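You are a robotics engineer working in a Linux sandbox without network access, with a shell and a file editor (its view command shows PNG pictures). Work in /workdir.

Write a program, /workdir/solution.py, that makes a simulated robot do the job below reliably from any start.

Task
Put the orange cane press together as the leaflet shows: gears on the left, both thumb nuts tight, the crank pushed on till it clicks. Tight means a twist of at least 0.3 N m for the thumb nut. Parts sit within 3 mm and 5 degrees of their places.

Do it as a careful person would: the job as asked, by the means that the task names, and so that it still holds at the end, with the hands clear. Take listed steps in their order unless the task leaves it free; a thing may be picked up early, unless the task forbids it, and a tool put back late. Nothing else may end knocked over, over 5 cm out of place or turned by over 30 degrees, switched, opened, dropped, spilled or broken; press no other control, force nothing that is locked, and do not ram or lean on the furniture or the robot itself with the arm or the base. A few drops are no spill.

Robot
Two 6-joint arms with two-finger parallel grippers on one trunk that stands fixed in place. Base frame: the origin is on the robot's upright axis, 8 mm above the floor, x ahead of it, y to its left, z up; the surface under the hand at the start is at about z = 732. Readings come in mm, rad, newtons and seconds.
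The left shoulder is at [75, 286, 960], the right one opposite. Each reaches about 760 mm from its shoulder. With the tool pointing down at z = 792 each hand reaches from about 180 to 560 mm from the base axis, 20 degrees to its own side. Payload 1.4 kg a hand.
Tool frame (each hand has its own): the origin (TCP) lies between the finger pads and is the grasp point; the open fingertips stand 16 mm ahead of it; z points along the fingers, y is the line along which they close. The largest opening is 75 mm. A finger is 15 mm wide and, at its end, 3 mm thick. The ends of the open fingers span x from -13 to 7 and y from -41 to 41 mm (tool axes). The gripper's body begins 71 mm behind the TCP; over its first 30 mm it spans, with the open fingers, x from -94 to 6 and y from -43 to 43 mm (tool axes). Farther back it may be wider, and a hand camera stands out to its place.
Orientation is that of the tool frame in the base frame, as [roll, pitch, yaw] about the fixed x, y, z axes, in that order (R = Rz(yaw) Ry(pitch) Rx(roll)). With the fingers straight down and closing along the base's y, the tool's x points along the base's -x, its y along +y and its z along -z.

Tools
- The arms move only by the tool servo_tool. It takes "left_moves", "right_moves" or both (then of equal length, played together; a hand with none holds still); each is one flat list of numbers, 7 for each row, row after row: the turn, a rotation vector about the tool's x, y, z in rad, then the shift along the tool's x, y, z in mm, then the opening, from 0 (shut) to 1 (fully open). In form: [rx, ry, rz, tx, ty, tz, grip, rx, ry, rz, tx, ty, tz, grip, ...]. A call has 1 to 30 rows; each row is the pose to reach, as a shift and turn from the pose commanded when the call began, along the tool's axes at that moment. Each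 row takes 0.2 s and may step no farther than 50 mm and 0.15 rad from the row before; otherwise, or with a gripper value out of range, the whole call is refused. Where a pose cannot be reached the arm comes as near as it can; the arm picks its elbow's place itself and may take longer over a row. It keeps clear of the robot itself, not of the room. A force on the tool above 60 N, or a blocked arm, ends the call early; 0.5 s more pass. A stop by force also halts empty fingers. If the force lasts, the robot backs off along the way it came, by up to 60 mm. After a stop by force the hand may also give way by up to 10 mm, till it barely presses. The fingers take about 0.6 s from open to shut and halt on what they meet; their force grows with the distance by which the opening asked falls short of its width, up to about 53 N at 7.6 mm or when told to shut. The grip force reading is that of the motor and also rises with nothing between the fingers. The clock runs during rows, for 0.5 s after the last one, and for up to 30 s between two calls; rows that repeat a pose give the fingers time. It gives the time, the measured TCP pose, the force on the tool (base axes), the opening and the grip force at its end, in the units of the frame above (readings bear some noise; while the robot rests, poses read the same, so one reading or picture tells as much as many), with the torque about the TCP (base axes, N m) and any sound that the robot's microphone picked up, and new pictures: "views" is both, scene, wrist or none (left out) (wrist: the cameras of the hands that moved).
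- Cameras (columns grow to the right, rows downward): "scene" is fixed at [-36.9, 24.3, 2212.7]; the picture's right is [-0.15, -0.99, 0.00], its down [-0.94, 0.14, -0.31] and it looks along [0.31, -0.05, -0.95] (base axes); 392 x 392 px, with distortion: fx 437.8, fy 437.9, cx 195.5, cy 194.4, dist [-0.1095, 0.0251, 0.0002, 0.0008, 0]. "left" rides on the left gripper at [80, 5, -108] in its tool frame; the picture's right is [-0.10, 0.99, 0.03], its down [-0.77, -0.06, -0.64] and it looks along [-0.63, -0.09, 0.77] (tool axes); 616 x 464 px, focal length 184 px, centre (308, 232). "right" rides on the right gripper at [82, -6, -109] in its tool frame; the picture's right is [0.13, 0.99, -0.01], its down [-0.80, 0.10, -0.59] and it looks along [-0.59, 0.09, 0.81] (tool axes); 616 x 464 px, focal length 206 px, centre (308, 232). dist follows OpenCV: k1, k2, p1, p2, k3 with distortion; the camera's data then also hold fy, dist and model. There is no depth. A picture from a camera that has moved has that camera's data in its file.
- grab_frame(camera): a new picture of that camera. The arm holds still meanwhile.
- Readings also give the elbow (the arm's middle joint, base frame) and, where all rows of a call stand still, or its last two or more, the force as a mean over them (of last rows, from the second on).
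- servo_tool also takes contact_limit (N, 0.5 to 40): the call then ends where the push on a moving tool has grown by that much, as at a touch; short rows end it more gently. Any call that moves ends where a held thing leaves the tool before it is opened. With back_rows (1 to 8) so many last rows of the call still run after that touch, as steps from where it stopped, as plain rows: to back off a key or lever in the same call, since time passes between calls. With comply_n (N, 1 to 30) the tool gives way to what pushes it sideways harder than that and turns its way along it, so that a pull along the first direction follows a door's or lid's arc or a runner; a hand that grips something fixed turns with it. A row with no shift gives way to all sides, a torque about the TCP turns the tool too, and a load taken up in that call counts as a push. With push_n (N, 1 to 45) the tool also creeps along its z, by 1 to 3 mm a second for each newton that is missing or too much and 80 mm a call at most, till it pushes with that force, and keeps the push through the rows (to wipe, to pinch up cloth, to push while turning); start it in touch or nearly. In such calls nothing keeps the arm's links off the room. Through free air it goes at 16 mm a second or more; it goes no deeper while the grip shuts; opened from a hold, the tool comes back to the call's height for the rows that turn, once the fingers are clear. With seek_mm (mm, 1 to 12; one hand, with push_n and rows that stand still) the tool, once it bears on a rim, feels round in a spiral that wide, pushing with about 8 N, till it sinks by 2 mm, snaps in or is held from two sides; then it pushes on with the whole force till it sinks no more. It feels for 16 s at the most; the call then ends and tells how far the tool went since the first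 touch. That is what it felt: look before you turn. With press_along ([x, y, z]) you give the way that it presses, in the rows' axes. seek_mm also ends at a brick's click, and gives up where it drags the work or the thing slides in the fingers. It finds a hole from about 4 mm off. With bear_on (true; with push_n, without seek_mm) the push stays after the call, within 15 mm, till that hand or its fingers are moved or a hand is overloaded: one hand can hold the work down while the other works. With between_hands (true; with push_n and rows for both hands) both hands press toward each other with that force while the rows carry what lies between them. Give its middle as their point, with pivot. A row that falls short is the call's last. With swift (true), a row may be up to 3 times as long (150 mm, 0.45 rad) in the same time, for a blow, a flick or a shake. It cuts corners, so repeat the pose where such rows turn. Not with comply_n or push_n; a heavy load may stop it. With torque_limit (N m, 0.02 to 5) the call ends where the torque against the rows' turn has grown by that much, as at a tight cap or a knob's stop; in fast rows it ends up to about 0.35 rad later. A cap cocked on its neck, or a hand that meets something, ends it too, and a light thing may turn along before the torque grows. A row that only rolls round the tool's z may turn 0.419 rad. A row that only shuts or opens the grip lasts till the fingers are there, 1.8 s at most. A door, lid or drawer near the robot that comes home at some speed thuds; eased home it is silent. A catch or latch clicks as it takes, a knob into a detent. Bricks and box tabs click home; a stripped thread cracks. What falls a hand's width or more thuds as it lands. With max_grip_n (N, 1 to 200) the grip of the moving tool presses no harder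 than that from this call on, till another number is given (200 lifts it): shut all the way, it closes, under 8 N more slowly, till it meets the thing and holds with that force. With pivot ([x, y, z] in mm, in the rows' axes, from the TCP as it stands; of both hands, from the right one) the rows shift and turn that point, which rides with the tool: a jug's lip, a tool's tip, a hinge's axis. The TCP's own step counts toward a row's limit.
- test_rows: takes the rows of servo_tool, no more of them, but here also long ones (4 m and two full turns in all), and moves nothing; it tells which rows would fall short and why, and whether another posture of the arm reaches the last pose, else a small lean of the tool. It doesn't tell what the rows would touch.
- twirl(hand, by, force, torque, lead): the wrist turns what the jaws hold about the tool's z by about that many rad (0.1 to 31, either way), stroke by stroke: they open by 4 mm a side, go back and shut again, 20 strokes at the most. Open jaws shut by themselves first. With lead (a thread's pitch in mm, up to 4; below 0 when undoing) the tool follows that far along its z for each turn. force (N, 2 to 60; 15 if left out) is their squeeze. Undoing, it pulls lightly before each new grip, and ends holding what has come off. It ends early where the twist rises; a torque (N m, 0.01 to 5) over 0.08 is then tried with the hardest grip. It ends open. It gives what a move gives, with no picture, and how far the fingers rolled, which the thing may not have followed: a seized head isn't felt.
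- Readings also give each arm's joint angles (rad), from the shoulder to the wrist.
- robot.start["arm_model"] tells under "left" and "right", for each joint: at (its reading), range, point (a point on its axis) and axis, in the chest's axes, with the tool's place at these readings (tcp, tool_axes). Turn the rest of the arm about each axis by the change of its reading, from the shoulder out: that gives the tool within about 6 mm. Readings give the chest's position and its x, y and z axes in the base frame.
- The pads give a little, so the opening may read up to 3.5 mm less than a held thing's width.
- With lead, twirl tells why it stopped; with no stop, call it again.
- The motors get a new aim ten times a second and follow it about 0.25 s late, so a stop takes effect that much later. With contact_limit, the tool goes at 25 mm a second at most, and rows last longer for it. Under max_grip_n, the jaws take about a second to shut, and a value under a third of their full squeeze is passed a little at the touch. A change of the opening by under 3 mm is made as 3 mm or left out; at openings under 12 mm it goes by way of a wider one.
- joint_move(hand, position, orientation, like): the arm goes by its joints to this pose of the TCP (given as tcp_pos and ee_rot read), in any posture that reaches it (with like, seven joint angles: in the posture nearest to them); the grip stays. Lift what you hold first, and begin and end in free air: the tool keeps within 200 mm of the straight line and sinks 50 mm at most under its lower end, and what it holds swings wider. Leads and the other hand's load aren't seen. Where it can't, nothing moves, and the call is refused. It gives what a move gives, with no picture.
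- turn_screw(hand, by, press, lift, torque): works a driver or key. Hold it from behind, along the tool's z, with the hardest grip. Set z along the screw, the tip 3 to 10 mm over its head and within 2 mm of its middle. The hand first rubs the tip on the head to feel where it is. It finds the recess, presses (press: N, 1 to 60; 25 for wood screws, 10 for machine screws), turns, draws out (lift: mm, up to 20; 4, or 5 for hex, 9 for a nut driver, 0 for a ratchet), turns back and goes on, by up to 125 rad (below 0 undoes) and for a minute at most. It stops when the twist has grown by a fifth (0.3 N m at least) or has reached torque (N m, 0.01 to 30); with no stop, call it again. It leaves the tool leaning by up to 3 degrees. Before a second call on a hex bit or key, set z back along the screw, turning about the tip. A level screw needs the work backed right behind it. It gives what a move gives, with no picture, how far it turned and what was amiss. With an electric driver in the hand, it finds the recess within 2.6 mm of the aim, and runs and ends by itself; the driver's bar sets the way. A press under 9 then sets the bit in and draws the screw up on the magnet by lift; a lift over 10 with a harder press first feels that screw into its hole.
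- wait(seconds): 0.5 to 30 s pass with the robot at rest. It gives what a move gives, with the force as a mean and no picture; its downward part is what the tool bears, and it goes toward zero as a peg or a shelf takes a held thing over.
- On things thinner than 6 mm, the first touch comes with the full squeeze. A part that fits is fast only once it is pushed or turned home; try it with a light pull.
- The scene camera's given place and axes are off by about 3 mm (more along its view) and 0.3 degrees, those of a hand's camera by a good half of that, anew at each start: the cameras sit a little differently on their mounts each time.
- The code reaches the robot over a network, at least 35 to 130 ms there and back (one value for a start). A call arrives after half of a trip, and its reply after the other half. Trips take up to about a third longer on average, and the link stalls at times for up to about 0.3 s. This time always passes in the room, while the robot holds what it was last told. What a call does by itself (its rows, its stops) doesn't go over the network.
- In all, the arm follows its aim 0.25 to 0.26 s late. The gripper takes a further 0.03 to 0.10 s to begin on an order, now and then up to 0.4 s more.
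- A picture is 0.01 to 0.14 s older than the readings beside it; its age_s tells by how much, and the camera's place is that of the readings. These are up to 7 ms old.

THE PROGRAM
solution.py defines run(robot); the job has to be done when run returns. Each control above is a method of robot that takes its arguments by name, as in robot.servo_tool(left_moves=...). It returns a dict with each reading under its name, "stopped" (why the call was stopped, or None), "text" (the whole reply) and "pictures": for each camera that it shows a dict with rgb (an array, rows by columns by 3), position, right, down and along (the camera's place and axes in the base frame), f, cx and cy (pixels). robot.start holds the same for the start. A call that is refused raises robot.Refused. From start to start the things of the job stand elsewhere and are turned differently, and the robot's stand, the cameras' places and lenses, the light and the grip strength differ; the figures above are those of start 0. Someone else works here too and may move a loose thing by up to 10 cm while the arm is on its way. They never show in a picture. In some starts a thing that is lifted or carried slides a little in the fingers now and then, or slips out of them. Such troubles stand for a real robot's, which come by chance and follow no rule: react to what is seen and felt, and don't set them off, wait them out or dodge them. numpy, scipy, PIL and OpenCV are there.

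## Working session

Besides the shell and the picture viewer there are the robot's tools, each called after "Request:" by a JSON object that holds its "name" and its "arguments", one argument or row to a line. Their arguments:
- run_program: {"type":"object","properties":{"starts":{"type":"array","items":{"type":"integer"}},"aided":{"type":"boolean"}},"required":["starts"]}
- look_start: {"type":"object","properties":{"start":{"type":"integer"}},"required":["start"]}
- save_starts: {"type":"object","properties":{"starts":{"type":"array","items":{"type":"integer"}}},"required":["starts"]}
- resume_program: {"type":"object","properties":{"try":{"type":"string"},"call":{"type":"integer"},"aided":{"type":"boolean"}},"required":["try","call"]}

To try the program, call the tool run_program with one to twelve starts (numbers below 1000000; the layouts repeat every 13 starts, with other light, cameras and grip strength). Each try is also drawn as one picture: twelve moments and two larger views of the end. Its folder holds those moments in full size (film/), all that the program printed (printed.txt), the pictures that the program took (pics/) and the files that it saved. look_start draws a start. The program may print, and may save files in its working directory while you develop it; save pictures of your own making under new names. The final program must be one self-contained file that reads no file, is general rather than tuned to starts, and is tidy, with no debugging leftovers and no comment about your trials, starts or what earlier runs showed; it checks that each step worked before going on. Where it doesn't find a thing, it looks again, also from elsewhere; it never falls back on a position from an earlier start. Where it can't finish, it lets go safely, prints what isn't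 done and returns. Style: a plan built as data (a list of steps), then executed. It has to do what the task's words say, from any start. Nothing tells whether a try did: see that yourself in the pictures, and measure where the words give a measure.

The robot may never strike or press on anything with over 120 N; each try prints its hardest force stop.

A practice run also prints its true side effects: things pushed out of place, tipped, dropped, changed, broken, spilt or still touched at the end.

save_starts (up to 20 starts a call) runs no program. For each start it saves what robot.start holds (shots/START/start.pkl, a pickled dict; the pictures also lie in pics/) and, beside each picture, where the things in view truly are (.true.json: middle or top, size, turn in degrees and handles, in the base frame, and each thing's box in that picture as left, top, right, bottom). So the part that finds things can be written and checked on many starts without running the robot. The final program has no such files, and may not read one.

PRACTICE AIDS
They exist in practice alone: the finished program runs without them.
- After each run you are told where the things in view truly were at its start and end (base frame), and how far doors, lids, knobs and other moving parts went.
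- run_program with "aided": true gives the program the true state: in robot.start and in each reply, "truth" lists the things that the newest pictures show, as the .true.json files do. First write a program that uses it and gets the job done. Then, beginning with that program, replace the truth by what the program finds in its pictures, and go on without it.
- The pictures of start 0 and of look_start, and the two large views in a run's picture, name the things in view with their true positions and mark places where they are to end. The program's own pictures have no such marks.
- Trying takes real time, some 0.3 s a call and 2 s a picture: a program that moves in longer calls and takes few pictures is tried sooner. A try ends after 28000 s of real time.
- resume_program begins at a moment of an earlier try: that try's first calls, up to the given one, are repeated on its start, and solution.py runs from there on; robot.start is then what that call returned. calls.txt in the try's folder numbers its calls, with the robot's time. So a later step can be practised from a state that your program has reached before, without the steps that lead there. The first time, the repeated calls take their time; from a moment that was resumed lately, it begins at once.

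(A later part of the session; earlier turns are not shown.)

View /workdir/pics/m.png

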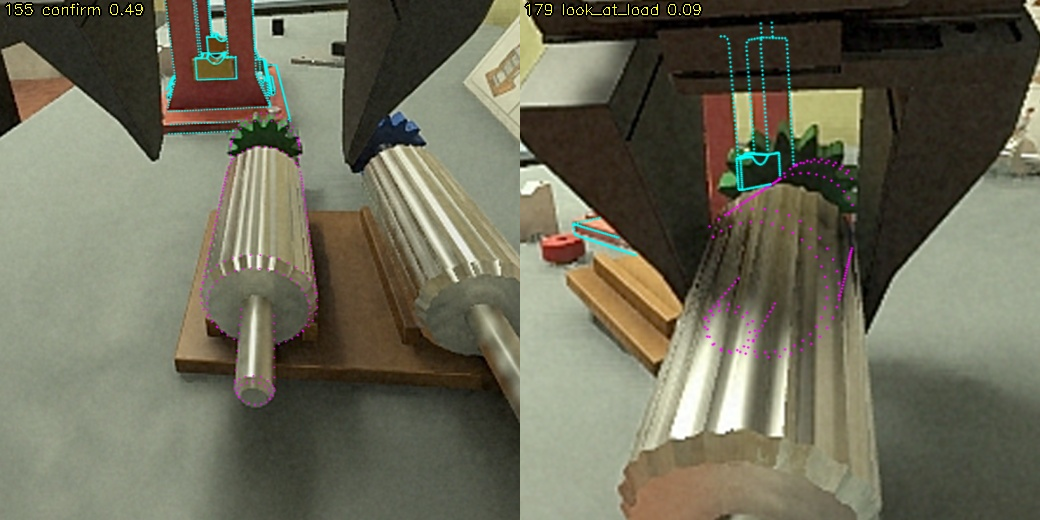

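```bash
cd /workdir && ls && wc -l src/* dev/*.py && cat src/p1_*.py src/p2_*.py
```

```text
dev
pics
runs
shots
solution.py
src
start0
   172 src/p1_geometry.py
   208 src/p2_shapes.py
   207 src/p3_vision.py
    88 src/p4_things.py
   197 src/p5_filter.py
   218 src/p6_world.py
    97 src/p7_hand.py
   209 src/p8_planner.py
   292 src/p9_work.py
    25 dev/be0.py
     2 dev/build.py
    23 dev/c1.py
    24 dev/cal0.py
     1 dev/cfg.py
     8 dev/crop0.py
    38 dev/dv.py
     8 dev/ed.py
    21 dev/fr0.py
    22 dev/fr1.py
    22 dev/gr0.py
    52 dev/harness.py
    16 dev/k0.py
   109 dev/kin0.py
     6 dev/lag.py
    13 dev/mont.py
     4 dev/ov.py
    43 dev/pa0.py
    19 dev/pl.py
     8 dev/pl2.py
  1704 dev/press.py
    23 dev/sh0.py
    24 dev/sv.py
    11 dev/sv2.py
    30 dev/sv3.py
    12 dev/t1.py
    29 dev/t2.py
   141 dev/vis0.py
    15 dev/zoom.py
  4141 total
"""Puts the cane press together with two soft arms.

Every thing is a small solid model. One Kalman filter fits these models to the edges in the
pictures and so learns where the things are and how far the arms' readings are off. A planner
picks hand and grip for each part, and the steps of PLAN (at the end) are carried out and checked.
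Lengths are in mm and angles in rad. Poses are 4 x 4 matrices, single or stacked.
"""
import contextlib
import functools
import itertools
import math
from dataclasses import dataclass

import cv2
import numpy as np
from scipy.sparse.csgraph import dijkstra
from scipy.spatial import ConvexHull
from scipy.spatial.transform import Rotation

cv2.setNumThreads(1)

# ------------------------------------------------------------------------------------- geometry

DEG = math.pi / 180
X, Y, Z = np.eye(3)


def norm(v):
    return np.linalg.norm(v, axis=-1)


def unit(v):
    return v / np.maximum(norm(v), 1e-9)[..., None]


def shift(x=0.0, y=0.0, z=0.0):
    """The pose that shifts by x, y and z."""
    p = np.stack(np.broadcast_arrays(x, y, z), -1)
    T = np.zeros(p.shape[:-1] + (4, 4)) + np.eye(4)
    T[..., :3, 3] = p
    return T


def turn(axis, angle):
    """The pose that turns about the axis "x", "y" or "z"."""
    i, j = {"x": (1, 2), "y": (2, 0), "z": (0, 1)}[axis]
    T = np.zeros(np.shape(angle) + (4, 4)) + np.eye(4)
    T[..., i, i] = T[..., j, j] = np.cos(angle)
    T[..., j, i] = np.sin(angle)
    T[..., i, j] = -T[..., j, i]
    return T


def twist(v):
    """The pose with the shift v[:3] and the rotation vector v[3:]."""
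    v = np.asarray(v, float)
    T = shift(v[..., 0], v[..., 1], v[..., 2])
    T[..., :3, :3] = Rotation.from_rotvec(v[..., 3:]).as_matrix()
    return T


def scaling(s):
    return np.diag([s, s, s, 1.0])


def untwist(T):
    return np.concatenate([T[..., :3, 3], Rotation.from_matrix(T[..., :3, :3]).as_rotvec()], -1)


def inv(T):
    return np.linalg.inv(T)


def apply(T, points):
    return np.asarray(points) @ np.swapaxes(T[..., :3, :3], -1, -2) + T[..., None, :3, 3]


def origin(T):
    return T[..., :3, 3]


def heading(T):
    return math.atan2(T[1, 0], T[0, 0])


def difference(A, B):
    """Shift and rotation vector, in base axes, that lead from pose B to pose A."""
    spin = Rotation.from_matrix(A[..., :3, :3] @ np.swapaxes(B[..., :3, :3], -1, -2)).as_rotvec()
    return np.concatenate([origin(A) - origin(B), spin], -1)


def displaced(T, v):
    """Pose T, shifted by v[:3] and turned about its own origin by v[3:], in base axes."""
    return shift(*origin(T)) @ twist(v) @ shift(*-origin(T)) @ T


def between(A, B, mm, rad=0.08):
    """Poses on the straight way from A (left out) to B, with steps no longer than given."""
    d = difference(B, A)
    n = max(1, math.ceil(norm(d[:3]) / mm), math.ceil(norm(d[3:]) / rad))
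    return np.array([displaced(A, d * k / n) for k in range(1, n + 1)])


def grid(*axes):
    """All combinations of the values, one array for each axis."""
    return [a.ravel() for a in np.meshgrid(*axes, indexing="ij")]


# ----------------------------------------------------------------------------------- kinematics

SIDES = {"left": -1, "right": 1}
JOINT_LOW = np.array([-2.58, -1.535, 0.035, -1.535, 0.035, -2.059])
JOINT_HIGH = np.array([3.01, 2.059, 3.054, 1.535, 3.106, 2.059])
UPPER_ARM, FOREARM, ELBOW_OFFSET, WRIST, HAND, HAND_OFFSET = 264, 245, 60, 74, 166.3, 44
STRETCHED = math.atan2(ELBOW_OFFSET, FOREARM)
FLANGE_TO_TOOL = shift(HAND, 0, -HAND_OFFSET) @ turn("y", math.pi / 2)
POINTING_DOWN = turn("y", math.pi)


def arm_base(side):
    return np.array([60.0, -300.0 * SIDES[side], 960.0])


def links(side, q):
    """Frames of shoulder, elbow, both wrist joints and tool at the joint angles q."""
    s = SIDES[side]
    q = np.moveaxis(q, -1, 0)
    shoulder = shift(*arm_base(side)) @ turn("z", s * q[0]) @ shift(20) @ turn("y", q[1])
    elbow = shoulder @ shift(z=UPPER_ARM) @ turn("y", q[2] - math.pi / 2)
    pitch = elbow @ shift(FOREARM, 0, ELBOW_OFFSET) @ turn("y", q[3])
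    yaw = pitch @ shift(WRIST) @ turn("z", s * (math.pi / 2 - q[4]))
    return shoulder, elbow, pitch, yaw, yaw @ turn("x", s * q[5]) @ FLANGE_TO_TOOL


def forward(side, q):
    return links(side, q)[-1]


def inverse(side, T):
    """Joint angles for the tool pose T; out of reach, the elbow's angle lies below its range."""
    s = SIDES[side]
    w = origin(T) - HAND_OFFSET * T[..., :3, 0] - HAND * T[..., :3, 2] - arm_base(side)
    swing = np.arctan2(w[..., 1], w[..., 0])
    R = turn("z", -swing) @ T
    yaw = np.arcsin(np.clip(R[..., 1, 2], -1, 1))
    pitch = np.arctan2(-R[..., 2, 2], R[..., 0, 2])
    out = np.hypot(w[..., 0], w[..., 1]) - 20 - WRIST * np.cos(pitch)
    up = w[..., 2] + WRIST * np.sin(pitch)
    fore = math.hypot(FOREARM, ELBOW_OFFSET)
    c = (out**2 + up**2 - UPPER_ARM**2 - fore**2) / (2 * UPPER_ARM * fore)
    bend = np.arccos(np.clip(c, -1, 1))
    q1 = np.arctan2(out, up) - np.arctan2(fore * np.sin(bend), UPPER_ARM + fore * np.cos(bend))
    q2 = np.where(c < 1, bend + STRETCHED, 1 - c)
    M = turn("z", -yaw) @ turn("y", -pitch) @ R @ turn("y", -math.pi / 2)
    roll = np.arctan2(M[..., 2, 1], M[..., 1, 1])
    return np.stack([s * swing, q1, q2, pitch - q1 - q2 + math.pi / 2, math.pi / 2 - s * yaw, s * roll], -1)


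def leeway(q):
    """How far the joints are from their stops, or the arm from being stretched out."""
    return np.minimum(np.minimum(q - JOINT_LOW, JOINT_HIGH - q).min(-1), (q[..., 2] - STRETCHED) / 4)


def jacobian(side, q, point=np.eye(4)):
    """Motion of a frame that rides with the tool (mm and rad, base axes) for each joint's turn."""
    T = forward(side, q + 1e-5 * np.eye(7, 6)) @ point
    return difference(T[:6], T[6]).T / 1e-5


def tool_pose(point, azimuth, tilt, roll=0.0):
    """The tool at a point, leaning from straight down by tilt towards the azimuth."""
    return shift(*point) @ turn("z", azimuth) @ turn("y", -tilt) @ POINTING_DOWN @ turn("z", roll)
# --------------------------------------------------------------------------------- solid models

def box(x, y, z):
    """Corners of a box; a single number stands for the range from minus to plus that much."""
    return np.stack(grid(*[(-r, r) if np.isscalar(r) else r for r in (x, y, z)]), -1).astype(float)


def prism(outline, axis, span):
    return np.array([np.insert(np.array(p, float), "xyz".index(axis), s) for s in span for p in outline])


def lathe(profile, axis, centre=(0, 0), sides=24):
    """Corners of a turned solid; the profile lists (place along the axis, radius)."""
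    angles = (np.arange(sides) + 0.5) * 2 * math.pi / sides
    circle = np.c_[np.cos(angles), np.sin(angles)]
    return np.vstack([prism(circle * r + centre, axis, [s]) for s, r in profile])


class Shape:
    """A union of convex solids, each given as (colour, corners), with samples of its edges and faces."""

    def __init__(self, solids, step=2.5, holes=()):
        self.colours = [colour for colour, _ in solids]
        self.hulls = [ConvexHull(corners) for _, corners in solids]
        self.step, self.holes = step, holes
        planes = [h.equations[np.unique(h.equations.round(4), axis=0, return_index=True)[1]] for h in self.hulls]
        self.planes = np.vstack(planes).astype(np.float32)
        self.first_plane = np.cumsum([0] + [len(p) for p in planes[:-1]])
        self.corners = np.vstack([h.points for h in self.hulls])
        self.low, self.high = self.corners.min(0), self.corners.max(0)
        self.centre = (self.low + self.high) / 2
        self.radius = norm(self.corners - self.centre).max()

    def distance(self, points):
        """A lower bound of each point's distance from the shape; below zero inside."""
        heights = self.planes[:, :3] @ points.astype(np.float32).T + self.planes[:, 3:]
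        return np.min([part.max(0) for part in np.split(heights, self.first_plane[1:])], 0)

    def hides(self, eye, points, grown=-0.1):
        """Which points lie behind the shape, or in it, as seen from the eye."""
        height = (self.planes[:, :3] @ eye + self.planes[:, 3] - grown).astype(np.float32)
        climb = (points - eye).astype(np.float32) @ self.planes[:, :3].T
        climb[np.abs(climb) < 1e-6] = 1e-6
        crossing = -height / climb
        enters = np.maximum.reduceat(np.where(climb < 0, crossing, 0), self.first_plane, axis=1)
        leaves = np.minimum.reduceat(np.where(climb > 0, crossing, 1), self.first_plane, axis=1)
        return (enters < leaves).any(1)

    def edges(self):
        """Pieces of the union's edges: middle, extent, both faces' normals, and (sharp, slack, weight)."""
        rows = []
        for colour, hull in zip(self.colours, self.hulls):
            normals = hull.equations[:, :3]
            for (i, k), j in np.ndenumerate(hull.neighbors):
                if j > i and normals[i] @ normals[j] < 0.9999:
                    a, b = hull.points[np.delete(hull.simplices[i], k)]
                    n = max(1, round(norm(b - a) / self.step))
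                    marks = (normals[i] @ normals[j] < 0.8, EDGE_SLACK.get(colour, 0.0), 0)
                    rows += [(a + (b - a) * (t + 0.5) / n, (b - a) / n, normals[i], normals[j], marks) for t in range(n)]
        rows = np.array(rows)
        p, n1, n2 = rows[:, 0], rows[:, 2], rows[:, 3]
        cos = (n1 * n2).sum(1, keepdims=True)
        along1, along2 = unit(n1 * cos - n2), unit(n2 * cos - n1)
        covered1, covered2, goes_on1, goes_on2, buried = (self.distance(p + probe) < 0 for probe in (
            0.15 * n1 + 0.3 * along1, 0.15 * n2 + 0.3 * along2,
            -0.02 * n1 - 0.3 * along1, -0.02 * n2 - 0.3 * along2, 0.2 * unit(n1 + n2)))
        rows = rows[np.where(covered1 ^ covered2, buried | ~np.where(covered1, goes_on2, goes_on1),
                             ~(covered1 | buried | goes_on1 | goes_on2))]
        for centre, radius, facing in self.holes:
            rim = lathe([(centre[2], radius)], "z", centre[:2], 16)
            extent = (np.roll(rim, -1, 0) - np.roll(rim, 1, 0)) / 2
            rows = np.vstack([rows, np.stack(np.broadcast_arrays(rim, extent, facing * Z, facing * Z, X), 1)])
        return rows

    def faces(self):
        """Points spread evenly over the surface, their normals and their colours."""
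        triangles = np.vstack([h.points[h.simplices] for h in self.hulls])
        normals = np.vstack([h.equations[:, :3] for h in self.hulls])
        colours = np.repeat(self.colours, [len(h.simplices) for h in self.hulls])
        area = np.cumsum(norm(np.cross(triangles[:, 1] - triangles[:, 0], triangles[:, 2] - triangles[:, 0])))
        which = np.searchsorted(area, np.linspace(0, area[-1], 500, endpoint=False))
        points = np.einsum("nk,nkc->nc", np.random.default_rng(0).dirichlet([1, 1, 1], 500), triangles[which])
        outside = self.distance(points + 0.2 * normals[which]) > 0
        return points[outside], normals[which[outside]], colours[which[outside]]

    def skin(self):
        """Points that stand for the shape in tests of clearance."""
        points = np.vstack([self.corners, self.edges[:, 0], self.faces[0]])
        return points[np.unique(np.round(points / max(4, self.step)), axis=0, return_index=True)[1]]

    def edges_seen(self, eye, most):
        rows = self.edges.copy()
        front1, front2 = (((eye - rows[:, 0]) * rows[:, k]).sum(1) > 0 for k in (2, 3))
        rows[:, 4, 2] = np.where(front1 ^ front2, 1.0, 0.35)
        rows = rows[(front1 ^ front2) | (front1 & (rows[:, 4, 0] > 0))]
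        stride = len(rows) // most + 1
        rows = rows[::stride] * np.array([1, stride, 1, 1, 1])[:, None]
        return rows[~self.hides(eye, rows[:, 0])]

    def faces_seen(self, eye, most):
        """Points on the faces in sight, how squarely they are seen and their colours."""
        points, normals, colours = self.faces
        squarely = (unit(eye - points) * normals).sum(1)
        i = np.flatnonzero((squarely > 0.15) & ~np.isin(colours, PLAIN))
        i = i[::len(i) // most + 1]
        i = i[~self.hides(eye, points[i])]
        return points[i], squarely[i], colours[i]


# Sizes of the press at scale 1. Its x points away from the robot and its y to the gears' side.
PLAIN = ("steel", "fluted")
EDGE_SLACK = {"green": 1.2, "blue": 1.2, "fluted": 0.4}
BASE_TOP, SLOT_FOOT, POST_TOP, STUD_TOP = 10, 44.5, 148, 173.3
CHEEK_Y, STUD_X = 58, 29
BRASS_HEIGHT, WHITE_HEIGHT, BLACK_HEIGHT = 22, 46.2, 33.8
GREEN_AXIS = SLOT_FOOT + BRASS_HEIGHT
BLUE_AXIS = GREEN_AXIS + WHITE_HEIGHT
GREEN_END, BLUE_END = 72, 99
PLATE_THICKNESS, NUT_HEIGHT, HUB_LENGTH = 8, 17, 20
REST_AXIS, REST_SPACING = 33, 38


def frame_shape():
    solids = [("warm", box(72, 100, (0, BASE_TOP)))]
    for side in (-1, 1):
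        cheek = (side * (CHEEK_Y - 7.5), side * (CHEEK_Y + 7.5))
        foot = [(-55, BASE_TOP), (55, BASE_TOP), (41.7, SLOT_FOOT), (-41.7, SLOT_FOOT)]
        post = np.array([(14.7, SLOT_FOOT), (41.7, SLOT_FOOT), (41.7, POST_TOP), (16.3, POST_TOP), (14.7, POST_TOP - 3)])
        solids += [("warm", prism(outline, "y", cheek)) for outline in (foot, post, post * (-1, 1))]
        solids += [("steel", lathe([(POST_TOP, 4), (STUD_TOP, 4)], "z", (-side * STUD_X, side * CHEEK_Y), 12)),
                   ("warm", box((side * 58.4, side * 62), 29, (BASE_TOP, 15)))]
    return Shape(solids, 3)


def bearing_shape(colour, height, cradle_up, cradle_down):
    solids = []
    cradle = [(0, 6.5), (3.4, 5.4), (5.9, 3.0), (8.4, 0), (14, 0)]
    for side in (-1, 1):
        solids += [box((side * 14, side * 20), (y * 8.6, y * 12.5), (0, height)) for y in (-1, 1)]
        for piece in zip(cradle, cradle[1:]):
            outline = [(side * x, z) for x, depth in piece for z in (cradle_down * depth, height - cradle_up * depth)]
            solids.append(prism(outline, "y", (-12.5, 12.5)))
    return Shape([(colour, solid) for solid in solids], 1.5)


def roller_solids(colour, end, at=(0, 0)):
    return [("fluted", lathe([(-44, 19), (-41, 22), (41, 22), (44, 19)], "y", at, 20)),
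            ("steel", lathe([(-end, 5), (1 - end, 6), (75, 6)], "y", at, 16)),
            (colour, lathe([(74.5, 23.5), (86.5, 23.5)], "y", at, 20))]


def rest_solids():
    rails = [box((x + side * 13, x + side * 18), 30, (8, 18)) for x in (-REST_SPACING, REST_SPACING) for side in (-1, 1)]
    return [("warm", solid) for solid in [box(72, 46, (0, 8))] + rails]


def pan_shape():
    def rim(inset):
        arc = (48, 40) + (7 - inset) * np.array([(1, 0), (0.71, 0.71), (0, 1)])
        return np.vstack([arc, arc[::-1] * (-1, 1), -arc, arc[::-1] * (1, -1)])

    outer, inner = rim(0), rim(2)
    walls = [prism([outer[k - 1], outer[k], inner[k], inner[k - 1]], "z", (0, 24)) for k in range(12)]
    return Shape([("steel", solid) for solid in walls + [prism(inner, "z", (0, 2))]], 3)


def plate_shape():
    holes = [((side * STUD_X, -side * CHEEK_Y, PLATE_THICKNESS), 5.5, 1) for side in (-1, 1)]
    return Shape([("steel", box(43, 75, (0, PLATE_THICKNESS))), ("dark", box(7, 21.5, (PLATE_THICKNESS, 30)))], 3, holes)


def nut_shape():
    holes = [((0, 0, NUT_HEIGHT), 4.3, 1), ((0, 0, 0), 4.3, -1)]
    return Shape([("red", lathe([(0, 15), (NUT_HEIGHT, 15)], "z"))], 2, holes)


def crank_shape():
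    """The origin is the mouth of the hub; the arm hangs down."""
    arm = [(side * x, z) for side in (-1, 1) for x, z in ((7, 12), (12, 7), (12, -83), (7, -88))]
    return Shape([("steel", lathe([(0, 12), (-HUB_LENGTH, 12)], "y")),
                  ("steel", prism(arm, "y", (-HUB_LENGTH, -28))),
                  ("yellow", lathe([(-28, 7), (-36, 12), (-88, 12), (-92, 9)], "y", (0, -76), 16))], 2)


@functools.lru_cache(maxsize=None)
def gripper_shape(opening):
    """Fingers and gripper body in the tool frame, at an opening in whole mm."""
    solids = [box((-84, -4), 43, (-84, -71)), box((-94, -70), 16, (-104, -71)),
              lathe([(-84, 29), (-190, 29)], "z", (-44, 0), 12)]
    tip, neck, root = [(-3, 2, 16), (4, 2, 16)], [(6, 8, -12), (-26, 8, -12)], [(-50, 17, -36), (-50, 24, -58)]
    for side in (-1, 1):
        for piece in (tip + neck, neck + root + [(6, 24, -58)], root + [(-92, 24, -55), (-92, 24, -58)],
                      [(x, 24, z) for x in (-92, -4) for z in (-58, -71)]):
            solids.append(np.array([(x, side * (opening / 2 + y), z) for x, thick, z in piece for y in (0, thick)]))
    return Shape([("dark", solid) for solid in solids], 7)


def dark_shape(step, *solids):
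    return Shape([("dark", solid) for solid in solids], step)


LINK_SHAPES = (dark_shape(30, box(38, 42, (-35, 300))),
               dark_shape(25, box((-35, 60), 45, (-35, 90)), box((0, 275), 32, (28, 92))),
               dark_shape(15, box((-30, 105), 36, (-32, 40)), box((40, 108), 32, (40, 100))))
SHELF = dark_shape(50, box((-140, 162), 434, (820, 862)), lathe([(862, 45), (2000, 45)], "z", (-60, 0), 8))
```

```bash
cd /workdir && cat src/p3_*.py src/p4_*.py
```

```text
# --------------------------------------------------------------------------------------- vision

def ramp(values, no, yes):
    """-1 at `no` and before it, +1 at `yes` and beyond it."""
    return np.clip((values - no) / (yes - no), 0, 1) * 2 - 1


def sample(image, uv):
    """The image's values at the places uv (rows of pixel pairs); zero outside of it."""
    return cv2.remap(image, np.clip(uv, -9, 9999).astype(np.float32), None, cv2.INTER_LINEAR)


class View:
    """One picture with its lens. `pose` is a function, as the camera's place is learnt over time."""

    def __init__(self, picture, pose, unknowns, blockers):
        self.rgb, self.pose, self.unknowns, self.blockers = picture["rgb"], pose, unknowns, blockers
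        self.focal = np.array([picture["f"], picture.get("fy", picture["f"])])
        self.centre = np.array([picture["cx"], picture["cy"]]) - 0.5
        self.distortion = picture.get("dist")
        self.size = self.rgb.shape[:2]
        fine = cv2.resize(np.sqrt(self.rgb.astype(np.float32) + 8) * 16, None, fx=2, fy=2, interpolation=cv2.INTER_CUBIC)
        fine = cv2.GaussianBlur(fine, (0, 0), 1.0)
        gx, gy = cv2.Sobel(fine, -1, 1, 0, scale=0.25), cv2.Sobel(fine, -1, 0, 1, scale=0.25)
        self.tensor = np.dstack([(gx * gx - gy * gy).mean(2), 2 * (gx * gy).mean(2)])
        self.faint = 2.0 + 2.5 * math.sqrt(np.median(norm(self.tensor[::7, ::7])))
        self.edge_maps, self.colour_maps = {}, {}

    def project(self, points):
        p = points[..., :2] / np.maximum(points[..., 2:], 1)
        if self.distortion is not None:
            k1, k2, p1, p2, k3 = self.distortion
            x, y = p[..., 0], p[..., 1]
            r = np.minimum(x * x + y * y, 1.5)
            gain = 1 + r * (k1 + r * (k2 + r * k3))
            p = np.stack([x * gain + 2 * p1 * x * y + p2 * (r + 2 * x * x),
                          y * gain + 2 * p2 * x * y + p1 * (r + 2 * y * y)], -1)
        return p * self.focal + self.centre

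    def contains(self, uv):
        return ((uv > 2) & (uv < np.array(self.size[::-1]) - 3)).all(-1)

    def cover(self, bodies):
        """The pixels that these (shape, pose) pairs fill."""
        mask = np.zeros(self.size, np.uint8)
        to_camera = inv(self.pose())
        for shape, T in bodies:
            for hull in shape.hulls:
                points = apply(to_camera @ T, hull.points)
                ahead, behind = points[points[:, 2] >= 5], points[points[:, 2] < 5, None]
                cuts = ahead + (behind - ahead) * (5 - ahead[:, 2:]) / (behind - ahead)[..., 2:]
                if len(ahead):
                    uv = self.project(np.vstack([ahead, cuts.reshape(-1, 3)]))
                    cv2.fillConvexPoly(mask, cv2.convexHull(np.clip(uv, -2e4, 2e4).round().astype(np.int32)), 1)
        return mask

    def learn_colours(self, table):
        """Rates each pixel for each colour, against the grey of the pixels that should be table."""
        level = np.log(cv2.GaussianBlur(self.rgb.astype(np.float32), (0, 0), 0.6) + 10)
        small, table = level[2::4, 2::4], table[2::4, 2::4] > 0
        if table.sum() < 50:
            table = small.mean(2) > np.median(small)
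        warmth = small[..., 0] - small[..., 2]
        table &= np.abs(warmth - np.percentile(warmth[table], 30, method="nearest")) < 0.12
        grey = np.median(small[table], 0)
        light, local = (small - grey).mean(2), 0.0
        for limit, reach in ((0.5, 14), (0.2, 7)):
            weight = (table & (np.abs(light - local) < limit)).astype(np.float32)
            total, share = (cv2.GaussianBlur(a, (0, 0), reach) for a in (weight * light, weight))
            local = (total + 0.01 * local) / (share + 0.01)
        r, g, b = np.moveaxis(level - grey, 2, 0)
        light = (r + g + b) / 3 - cv2.resize(local, self.size[::-1])
        warm, red = ramp(r - b, 0.25, 0.6), ramp((r - g) / np.maximum(r - b, 0.1), 0.5, 0.7)
        tint = np.maximum(np.abs(r - b), np.abs(r - g))
        rough = np.sqrt(cv2.resize(norm(self.tensor), self.size[::-1], interpolation=cv2.INTER_AREA)) / self.faint
        maps = {"warm": warm, "red": np.minimum(warm, red), "yellow": np.minimum(warm, -red),
                "green": ramp(g - np.maximum(r, b), 0.05, 0.25), "blue": ramp(b - np.maximum(r, g), 0.1, 0.35),
                "dark": np.minimum(ramp(light, -0.25, -0.6), ramp(tint, 0.9, 0.5)),
                "white": np.minimum(ramp(light, -0.8, -0.3) + ramp(light, 0.03, 0.25), 2 * ramp(tint, 0.7, 0.35)) / 2,
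                "print": ramp(cv2.GaussianBlur(rough, (0, 0), 3), 0.6, 1.6),
                "table": np.min([ramp(np.abs(light), 0.3, 0.08), ramp(tint, 0.25, 0.08), ramp(rough, 2.0, 0.8)], 0)}
        self.colour_maps = {name: np.round(127 * (rating + 1)).astype(np.uint8) for name, rating in maps.items()}

    def colour(self, name, uv):
        return sample(self.colour_maps[name], uv) / 127 - 1

    def edge_map(self, blur):
        """Thinned edges as vectors of twice their normal's angle, spread over `blur` pixels."""
        if blur not in self.edge_maps:
            tensor = cv2.resize(self.tensor, self.size[::-1], interpolation=cv2.INTER_AREA)
            power = norm(tensor) + 1e-6
            thinned = tensor * ((power / cv2.dilate(power, np.ones((3, 3))))**2 / (power + self.faint**2))[..., None]
            self.edge_maps[blur] = cv2.GaussianBlur(thinned, (0, 0), blur) * math.hypot(1.1, 1.5 * blur)
        return self.edge_maps[blur]

    def edge_pixels(self, C, edges):
        """Places, unit normals and lengths in the picture of edge pieces with the pose C in the camera."""
        uv = self.project(apply(C, edges[:, 0]))
        along = self.project(apply(C, edges[:, 0] + 0.1 * edges[:, 1])) - uv
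        return uv, unit(along[:, ::-1] * (-1, 1)), 10 * norm(along)

    def nearest_edges(self, uv, normals, reach):
        """Distance to the likeliest edge along each normal, and how clear that edge is (0 to 1)."""
        steps = np.arange(-reach - 0.5, reach + 0.51, 0.5)
        tensor = sample(self.tensor, (uv[:, None] + steps[:, None] * normals[:, None]) * 2 + 0.5)
        strength = np.sqrt(np.maximum((tensor * doubled(normals)[:, None]).sum(2), 0))
        before, at, after = strength[:, :-2], strength[:, 1:-1], strength[:, 2:]
        merit = ((at >= before) & (at > after)) * np.sqrt(at) * np.exp(-(steps[1:-1] / reach)**2)
        best = np.arange(len(uv)), merit.argmax(1)
        before, at, after, found = before[best], at[best], after[best], merit[best] > 0
        offset = steps[1:-1][best[1]] + 0.25 * found * (before - after) / np.minimum(before - 2 * at + after, -1e-6)
        return offset, found * at**2 / (at**2 + self.faint**2)


def doubled(normals):
    return np.stack([normals[..., 0]**2 - normals[..., 1]**2, 2 * normals[..., 0] * normals[..., 1]], -1)


def in_sight(eye, points, bodies):
    """Which points no body hides from the eye. Bodies are (shape, pose, margin)."""
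    free = np.ones(len(points), bool)
    rays, lengths = unit(points - eye), norm(points - eye)
    for shape, T, margin in bodies:
        middle = apply(T, [shape.centre])[0] - eye
        passing = norm(middle - np.clip(rays @ middle, 0, lengths)[:, None] * rays)
        i = np.flatnonzero(free & (passing < 1.1 * shape.radius + 2 * margin))
        if len(i):
            local = apply(inv(T), np.vstack([eye, points[i]]))
            free[i] = ~shape.hides(local[0], local[1:], margin)
    return free


class Outline:
    """What a view should show of a shape near one pose. It rates poses near that one."""

    def __init__(self, view, shape, C, bodies=(), most=150, open_pixels=None):
        self.view, self.open_pixels = view, open_pixels
        eye = origin(inv(C))
        edges, (points, squarely, colours) = shape.edges_seen(eye, most), shape.faces_seen(eye, 80)
        _, normals, lengths = view.edge_pixels(C, edges)
        shown, tinted = (in_sight(np.zeros(3), apply(C, p), bodies) & (apply(C, p)[:, 2] > 20) for p in (edges[:, 0], points))
        lengths = np.minimum(lengths, 3 * np.median(lengths)) * edges[:, 4, 2] if len(edges) else lengths
        self.edges, self.normals = edges[shown], doubled(normals[shown])
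        self.edge_weights = lengths[shown] / (lengths.sum() + 1e-9)
        self.points, self.colours = points[tinted], colours[tinted]
        self.point_weights = squarely[tinted] / (squarely.sum() + 1e-9)
        self.pixels_per_mm = view.focal[0] / max(30, apply(C, [shape.centre])[0, 2])

    def usable(self, uv):
        return self.view.contains(uv) * (1 if self.open_pixels is None else sample(self.open_pixels, uv))

    def share(self, C):
        """The part of the outline that is in sight."""
        if len(self.edges) < 8:
            return 0.0
        return float(self.usable(self.view.project(apply(C[None], self.edges[:, 0])))[0] @ self.edge_weights)

    def rate(self, poses, blur):
        """Evidence for each pose in the camera: about 1 if all fits, below 0 if little does."""
        if len(self.edges) < 8:
            return np.zeros(len(poses))
        uv = self.view.project(apply(poses, self.edges[:, 0]))
        match = np.clip((sample(self.view.edge_map(blur), uv) * self.normals).sum(2), 0, 1)
        rating = ((1.6 * match - 0.2) * self.usable(uv)) @ self.edge_weights
        for name in np.unique(self.colours):
            uv = self.view.project(apply(poses, self.points[self.colours == name]))
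            rating += 0.5 * ((self.view.colour(name, uv) - 0.3) * self.usable(uv)) @ self.point_weights[self.colours == name]
        return rating


def blur_for(pixels):
    return 4 if pixels > 9 else 2 if pixels > 3 else 1


def search(rate, covariance, reach, count=300):
    """The twist with the best rating, found by drawing from a Gaussian that narrows round the best.

    `rate` takes twists and their scatter in mm; `reach` turns rad into mm.
    """
    random = np.random.default_rng(0)
    root = np.linalg.cholesky(covariance + 1e-12 * np.eye(6))
    scatter = norm(norm(root) * np.repeat([1, reach / 2], 3))
    draws = np.vstack([np.zeros(6), 1.3 * random.normal(size=(2 * count, 6))])
    for width in (0.5, 0.3, 0.17, 0.1, 0.05):
        merit = rate(draws @ root.T, 2 * width * scatter) - 0.004 * norm(draws)**2
        best = draws[np.argsort(-merit)[:max(2, int(count * width / 8))]]
        draws = np.vstack([best, best[random.integers(len(best), size=count)] + width * random.normal(size=(count, 6))])
    return root @ best[0]


def fit_edges(view, edges, C, start, prior, reaches=(3, 3, 2, 2, 1.5, 1.5)):
    """Refines a twist and a change of scale on the edges; gives them with their covariance."""
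    def posed(v):
        return C @ twist(v[:6]) @ scaling(1 + v[6])

    v, stiffness = start, inv(prior)
    for reach in reaches:
        uv, normals, lengths = view.edge_pixels(posed(v), edges)
        offsets, clear = view.nearest_edges(uv, normals, reach)
        moved = view.project(apply(np.array([posed(v + 1e-5 * e) for e in np.eye(7)]), edges[:, 0]))
        slope = ((moved - uv) * normals).sum(2) / 1e-5
        slack = edges[:, 4, 1] * view.focal[0] / apply(posed(v), edges[:, 0])[:, 2]
        weights = clear * view.contains(uv) * np.minimum(lengths, 6) / 8 / ((0.15 * reach + 0.2)**2 + slack**2)
        weights /= 1 + offsets**2 / ((0.3 * reach)**2 + slack**2)
        covariance = inv(stiffness + slope * weights @ slope.T)
        v = v + covariance @ (slope @ (weights * offsets) - stiffness @ v)
    return v, covariance
# ----------------------------------------------------------------------------- kinds of things

PAD = 8
LEANS = np.arange(-55, 56, 5) * DEG
ALL_ROUND = np.r_[LEANS, np.arange(60, 301, 15) * DEG]


def grips(point, closing, width, leans=LEANS, cost=0.0, half=(0, 0, 0)):
    """(tool pose, width, cost) for each lean about the y of `closing`, with the camera on either side.

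    The middle of the pads lies at the point, or by `half` out from it towards the hand.
    """
    poses = closing @ turn("y", leans) @ POINTING_DOWN
    poses = shift(*(point - poses[:, :3, 2] * half).T) @ poses @ shift(z=-PAD)
    return [(T @ turn("z", flip), width, cost) for T in poses for flip in (0, math.pi)]


ALONG_Y, ALONG_X = np.eye(4), turn("z", math.pi / 2)


@dataclass(eq=False)
class Kind:
    """`bulk` is the shape to keep clear of and `period` the range of turns on the table that look different.

    `rests` are the usual ways to lie there, `falls` the others.
    """
    name: str
    shape: Shape
    grips: list = ()
    bulk: Shape = None
    period: float = math.pi
    rests: tuple = (np.eye(4),)
    falls: tuple = ()
    scaled: bool = True

    def __post_init__(self):
        self.bulk = self.bulk or self.shape


def bearing_kind(name, colour, height, cradle_up, cradle_down):
    middle = np.array([0, 0, height / 2])
    holds = (grips(middle, ALONG_Y, 25, ALL_ROUND, 0.3, (10, 0, height / 2 - 10.5))
             + grips(middle, ALONG_Y, 25, ALL_ROUND, 0.0, (5, 0, max(height / 2 - 16, -2)))
             + grips(middle, ALONG_X, 40, ALL_ROUND, 2.0, (0, 0, max(height / 2 - 14, 0))))
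    falls = [shift(z=12.5) @ turn("x", side * math.pi / 2) @ shift(*-middle) for side in (1, -1)]
    falls += [shift(z=20) @ turn("y", side * math.pi / 2) @ shift(*-middle) for side in (1, -1)]
    falls += [shift(z=height) @ turn("y", math.pi)] * (cradle_up != cradle_down)
    return Kind(name, bearing_shape(colour, height, cradle_up, cradle_down), holds,
                dark_shape(6, box(20, 12.5, (0, height))), falls=tuple(falls))


def roller_kind(colour, end):
    holds = [grip for roll in LEANS[2::3] for y, cost in ((-14, 0.8), (6, 0.0), (24, 0.5))
             for grip in grips((0, y, 0), turn("y", roll) @ ALONG_X, 44, LEANS[1::2], cost, -4)]
    bulk = dark_shape(8, *(lathe([(a, r), (b, r)], "y", sides=8) for a, b, r in ((-44, 44, 23), (-end, 75, 6.5), (74, 87, 27))))
    return Kind(colour + " gear roller", Shape(roller_solids(colour, end), 3), holds, bulk, 2 * math.pi,
                (shift(z=REST_AXIS),), (shift(z=23.5),))


def pan_kind():
    holds = [grip for side in (-1, 1) for along in (-15, 0, 15) for grip in
             grips((side * 54, along, 16.5), ALONG_X, 2, cost=abs(along) / 40) + grips((along, side * 46, 16.5), ALONG_Y, 2, cost=abs(along) / 40)]
    return Kind("juice pan", pan_shape(), holds)


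def plate_kind():
    return Kind("top plate", plate_shape(), [grip for y in (-13, 0, 13) for grip in grips((0, y, 19), ALONG_X, 14, cost=abs(y) / 8)])


def nut_kind():
    holds = [grip for yaw in np.arange(0, math.pi, 15 * DEG) for grip in grips((0, 0, 10.5), turn("z", yaw), 30, LEANS[1::2])]
    return Kind("thumb nut", nut_shape(), holds, period=0.0)


def crank_kind():
    holds = [grip for z, cost in ((-28, 0.0), (-45, 0.5)) for grip in grips((0, -24, z), ALONG_Y, 8, np.arange(0, 360, 7.5) * DEG, cost)]
    return Kind("crank", crank_shape(), holds, None, 2 * math.pi, tuple(shift(z=12) @ turn("y", side * math.pi / 2) for side in (1, -1)))


FRAME = Kind("frame", frame_shape())
LEAFLET = Kind("leaflet", Shape([("print", prism([(-95, 0), (53, 265), (96, 0)], "y", (-210, 210)))], 8), scaled=False)
REST = Kind("roller rest", Shape(rest_solids(), 3))
GREEN, BLUE = roller_kind("green", GREEN_END), roller_kind("blue", BLUE_END)
PAN, PLATE, NUT, CRANK = pan_kind(), plate_kind(), nut_kind(), crank_kind()
BRASS = bearing_kind("brass bearing", "yellow", BRASS_HEIGHT, 1, 0)
WHITE = bearing_kind("white bearing", "white", WHITE_HEIGHT, 1, 1)
BLACK = bearing_kind("black bearing", "dark", BLACK_HEIGHT, 0, 1)
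ON_THE_TABLE = (NUT, NUT, PLATE, GREEN, BLUE, PAN, BLACK, BLACK, CRANK, BRASS, BRASS, WHITE, WHITE)
```

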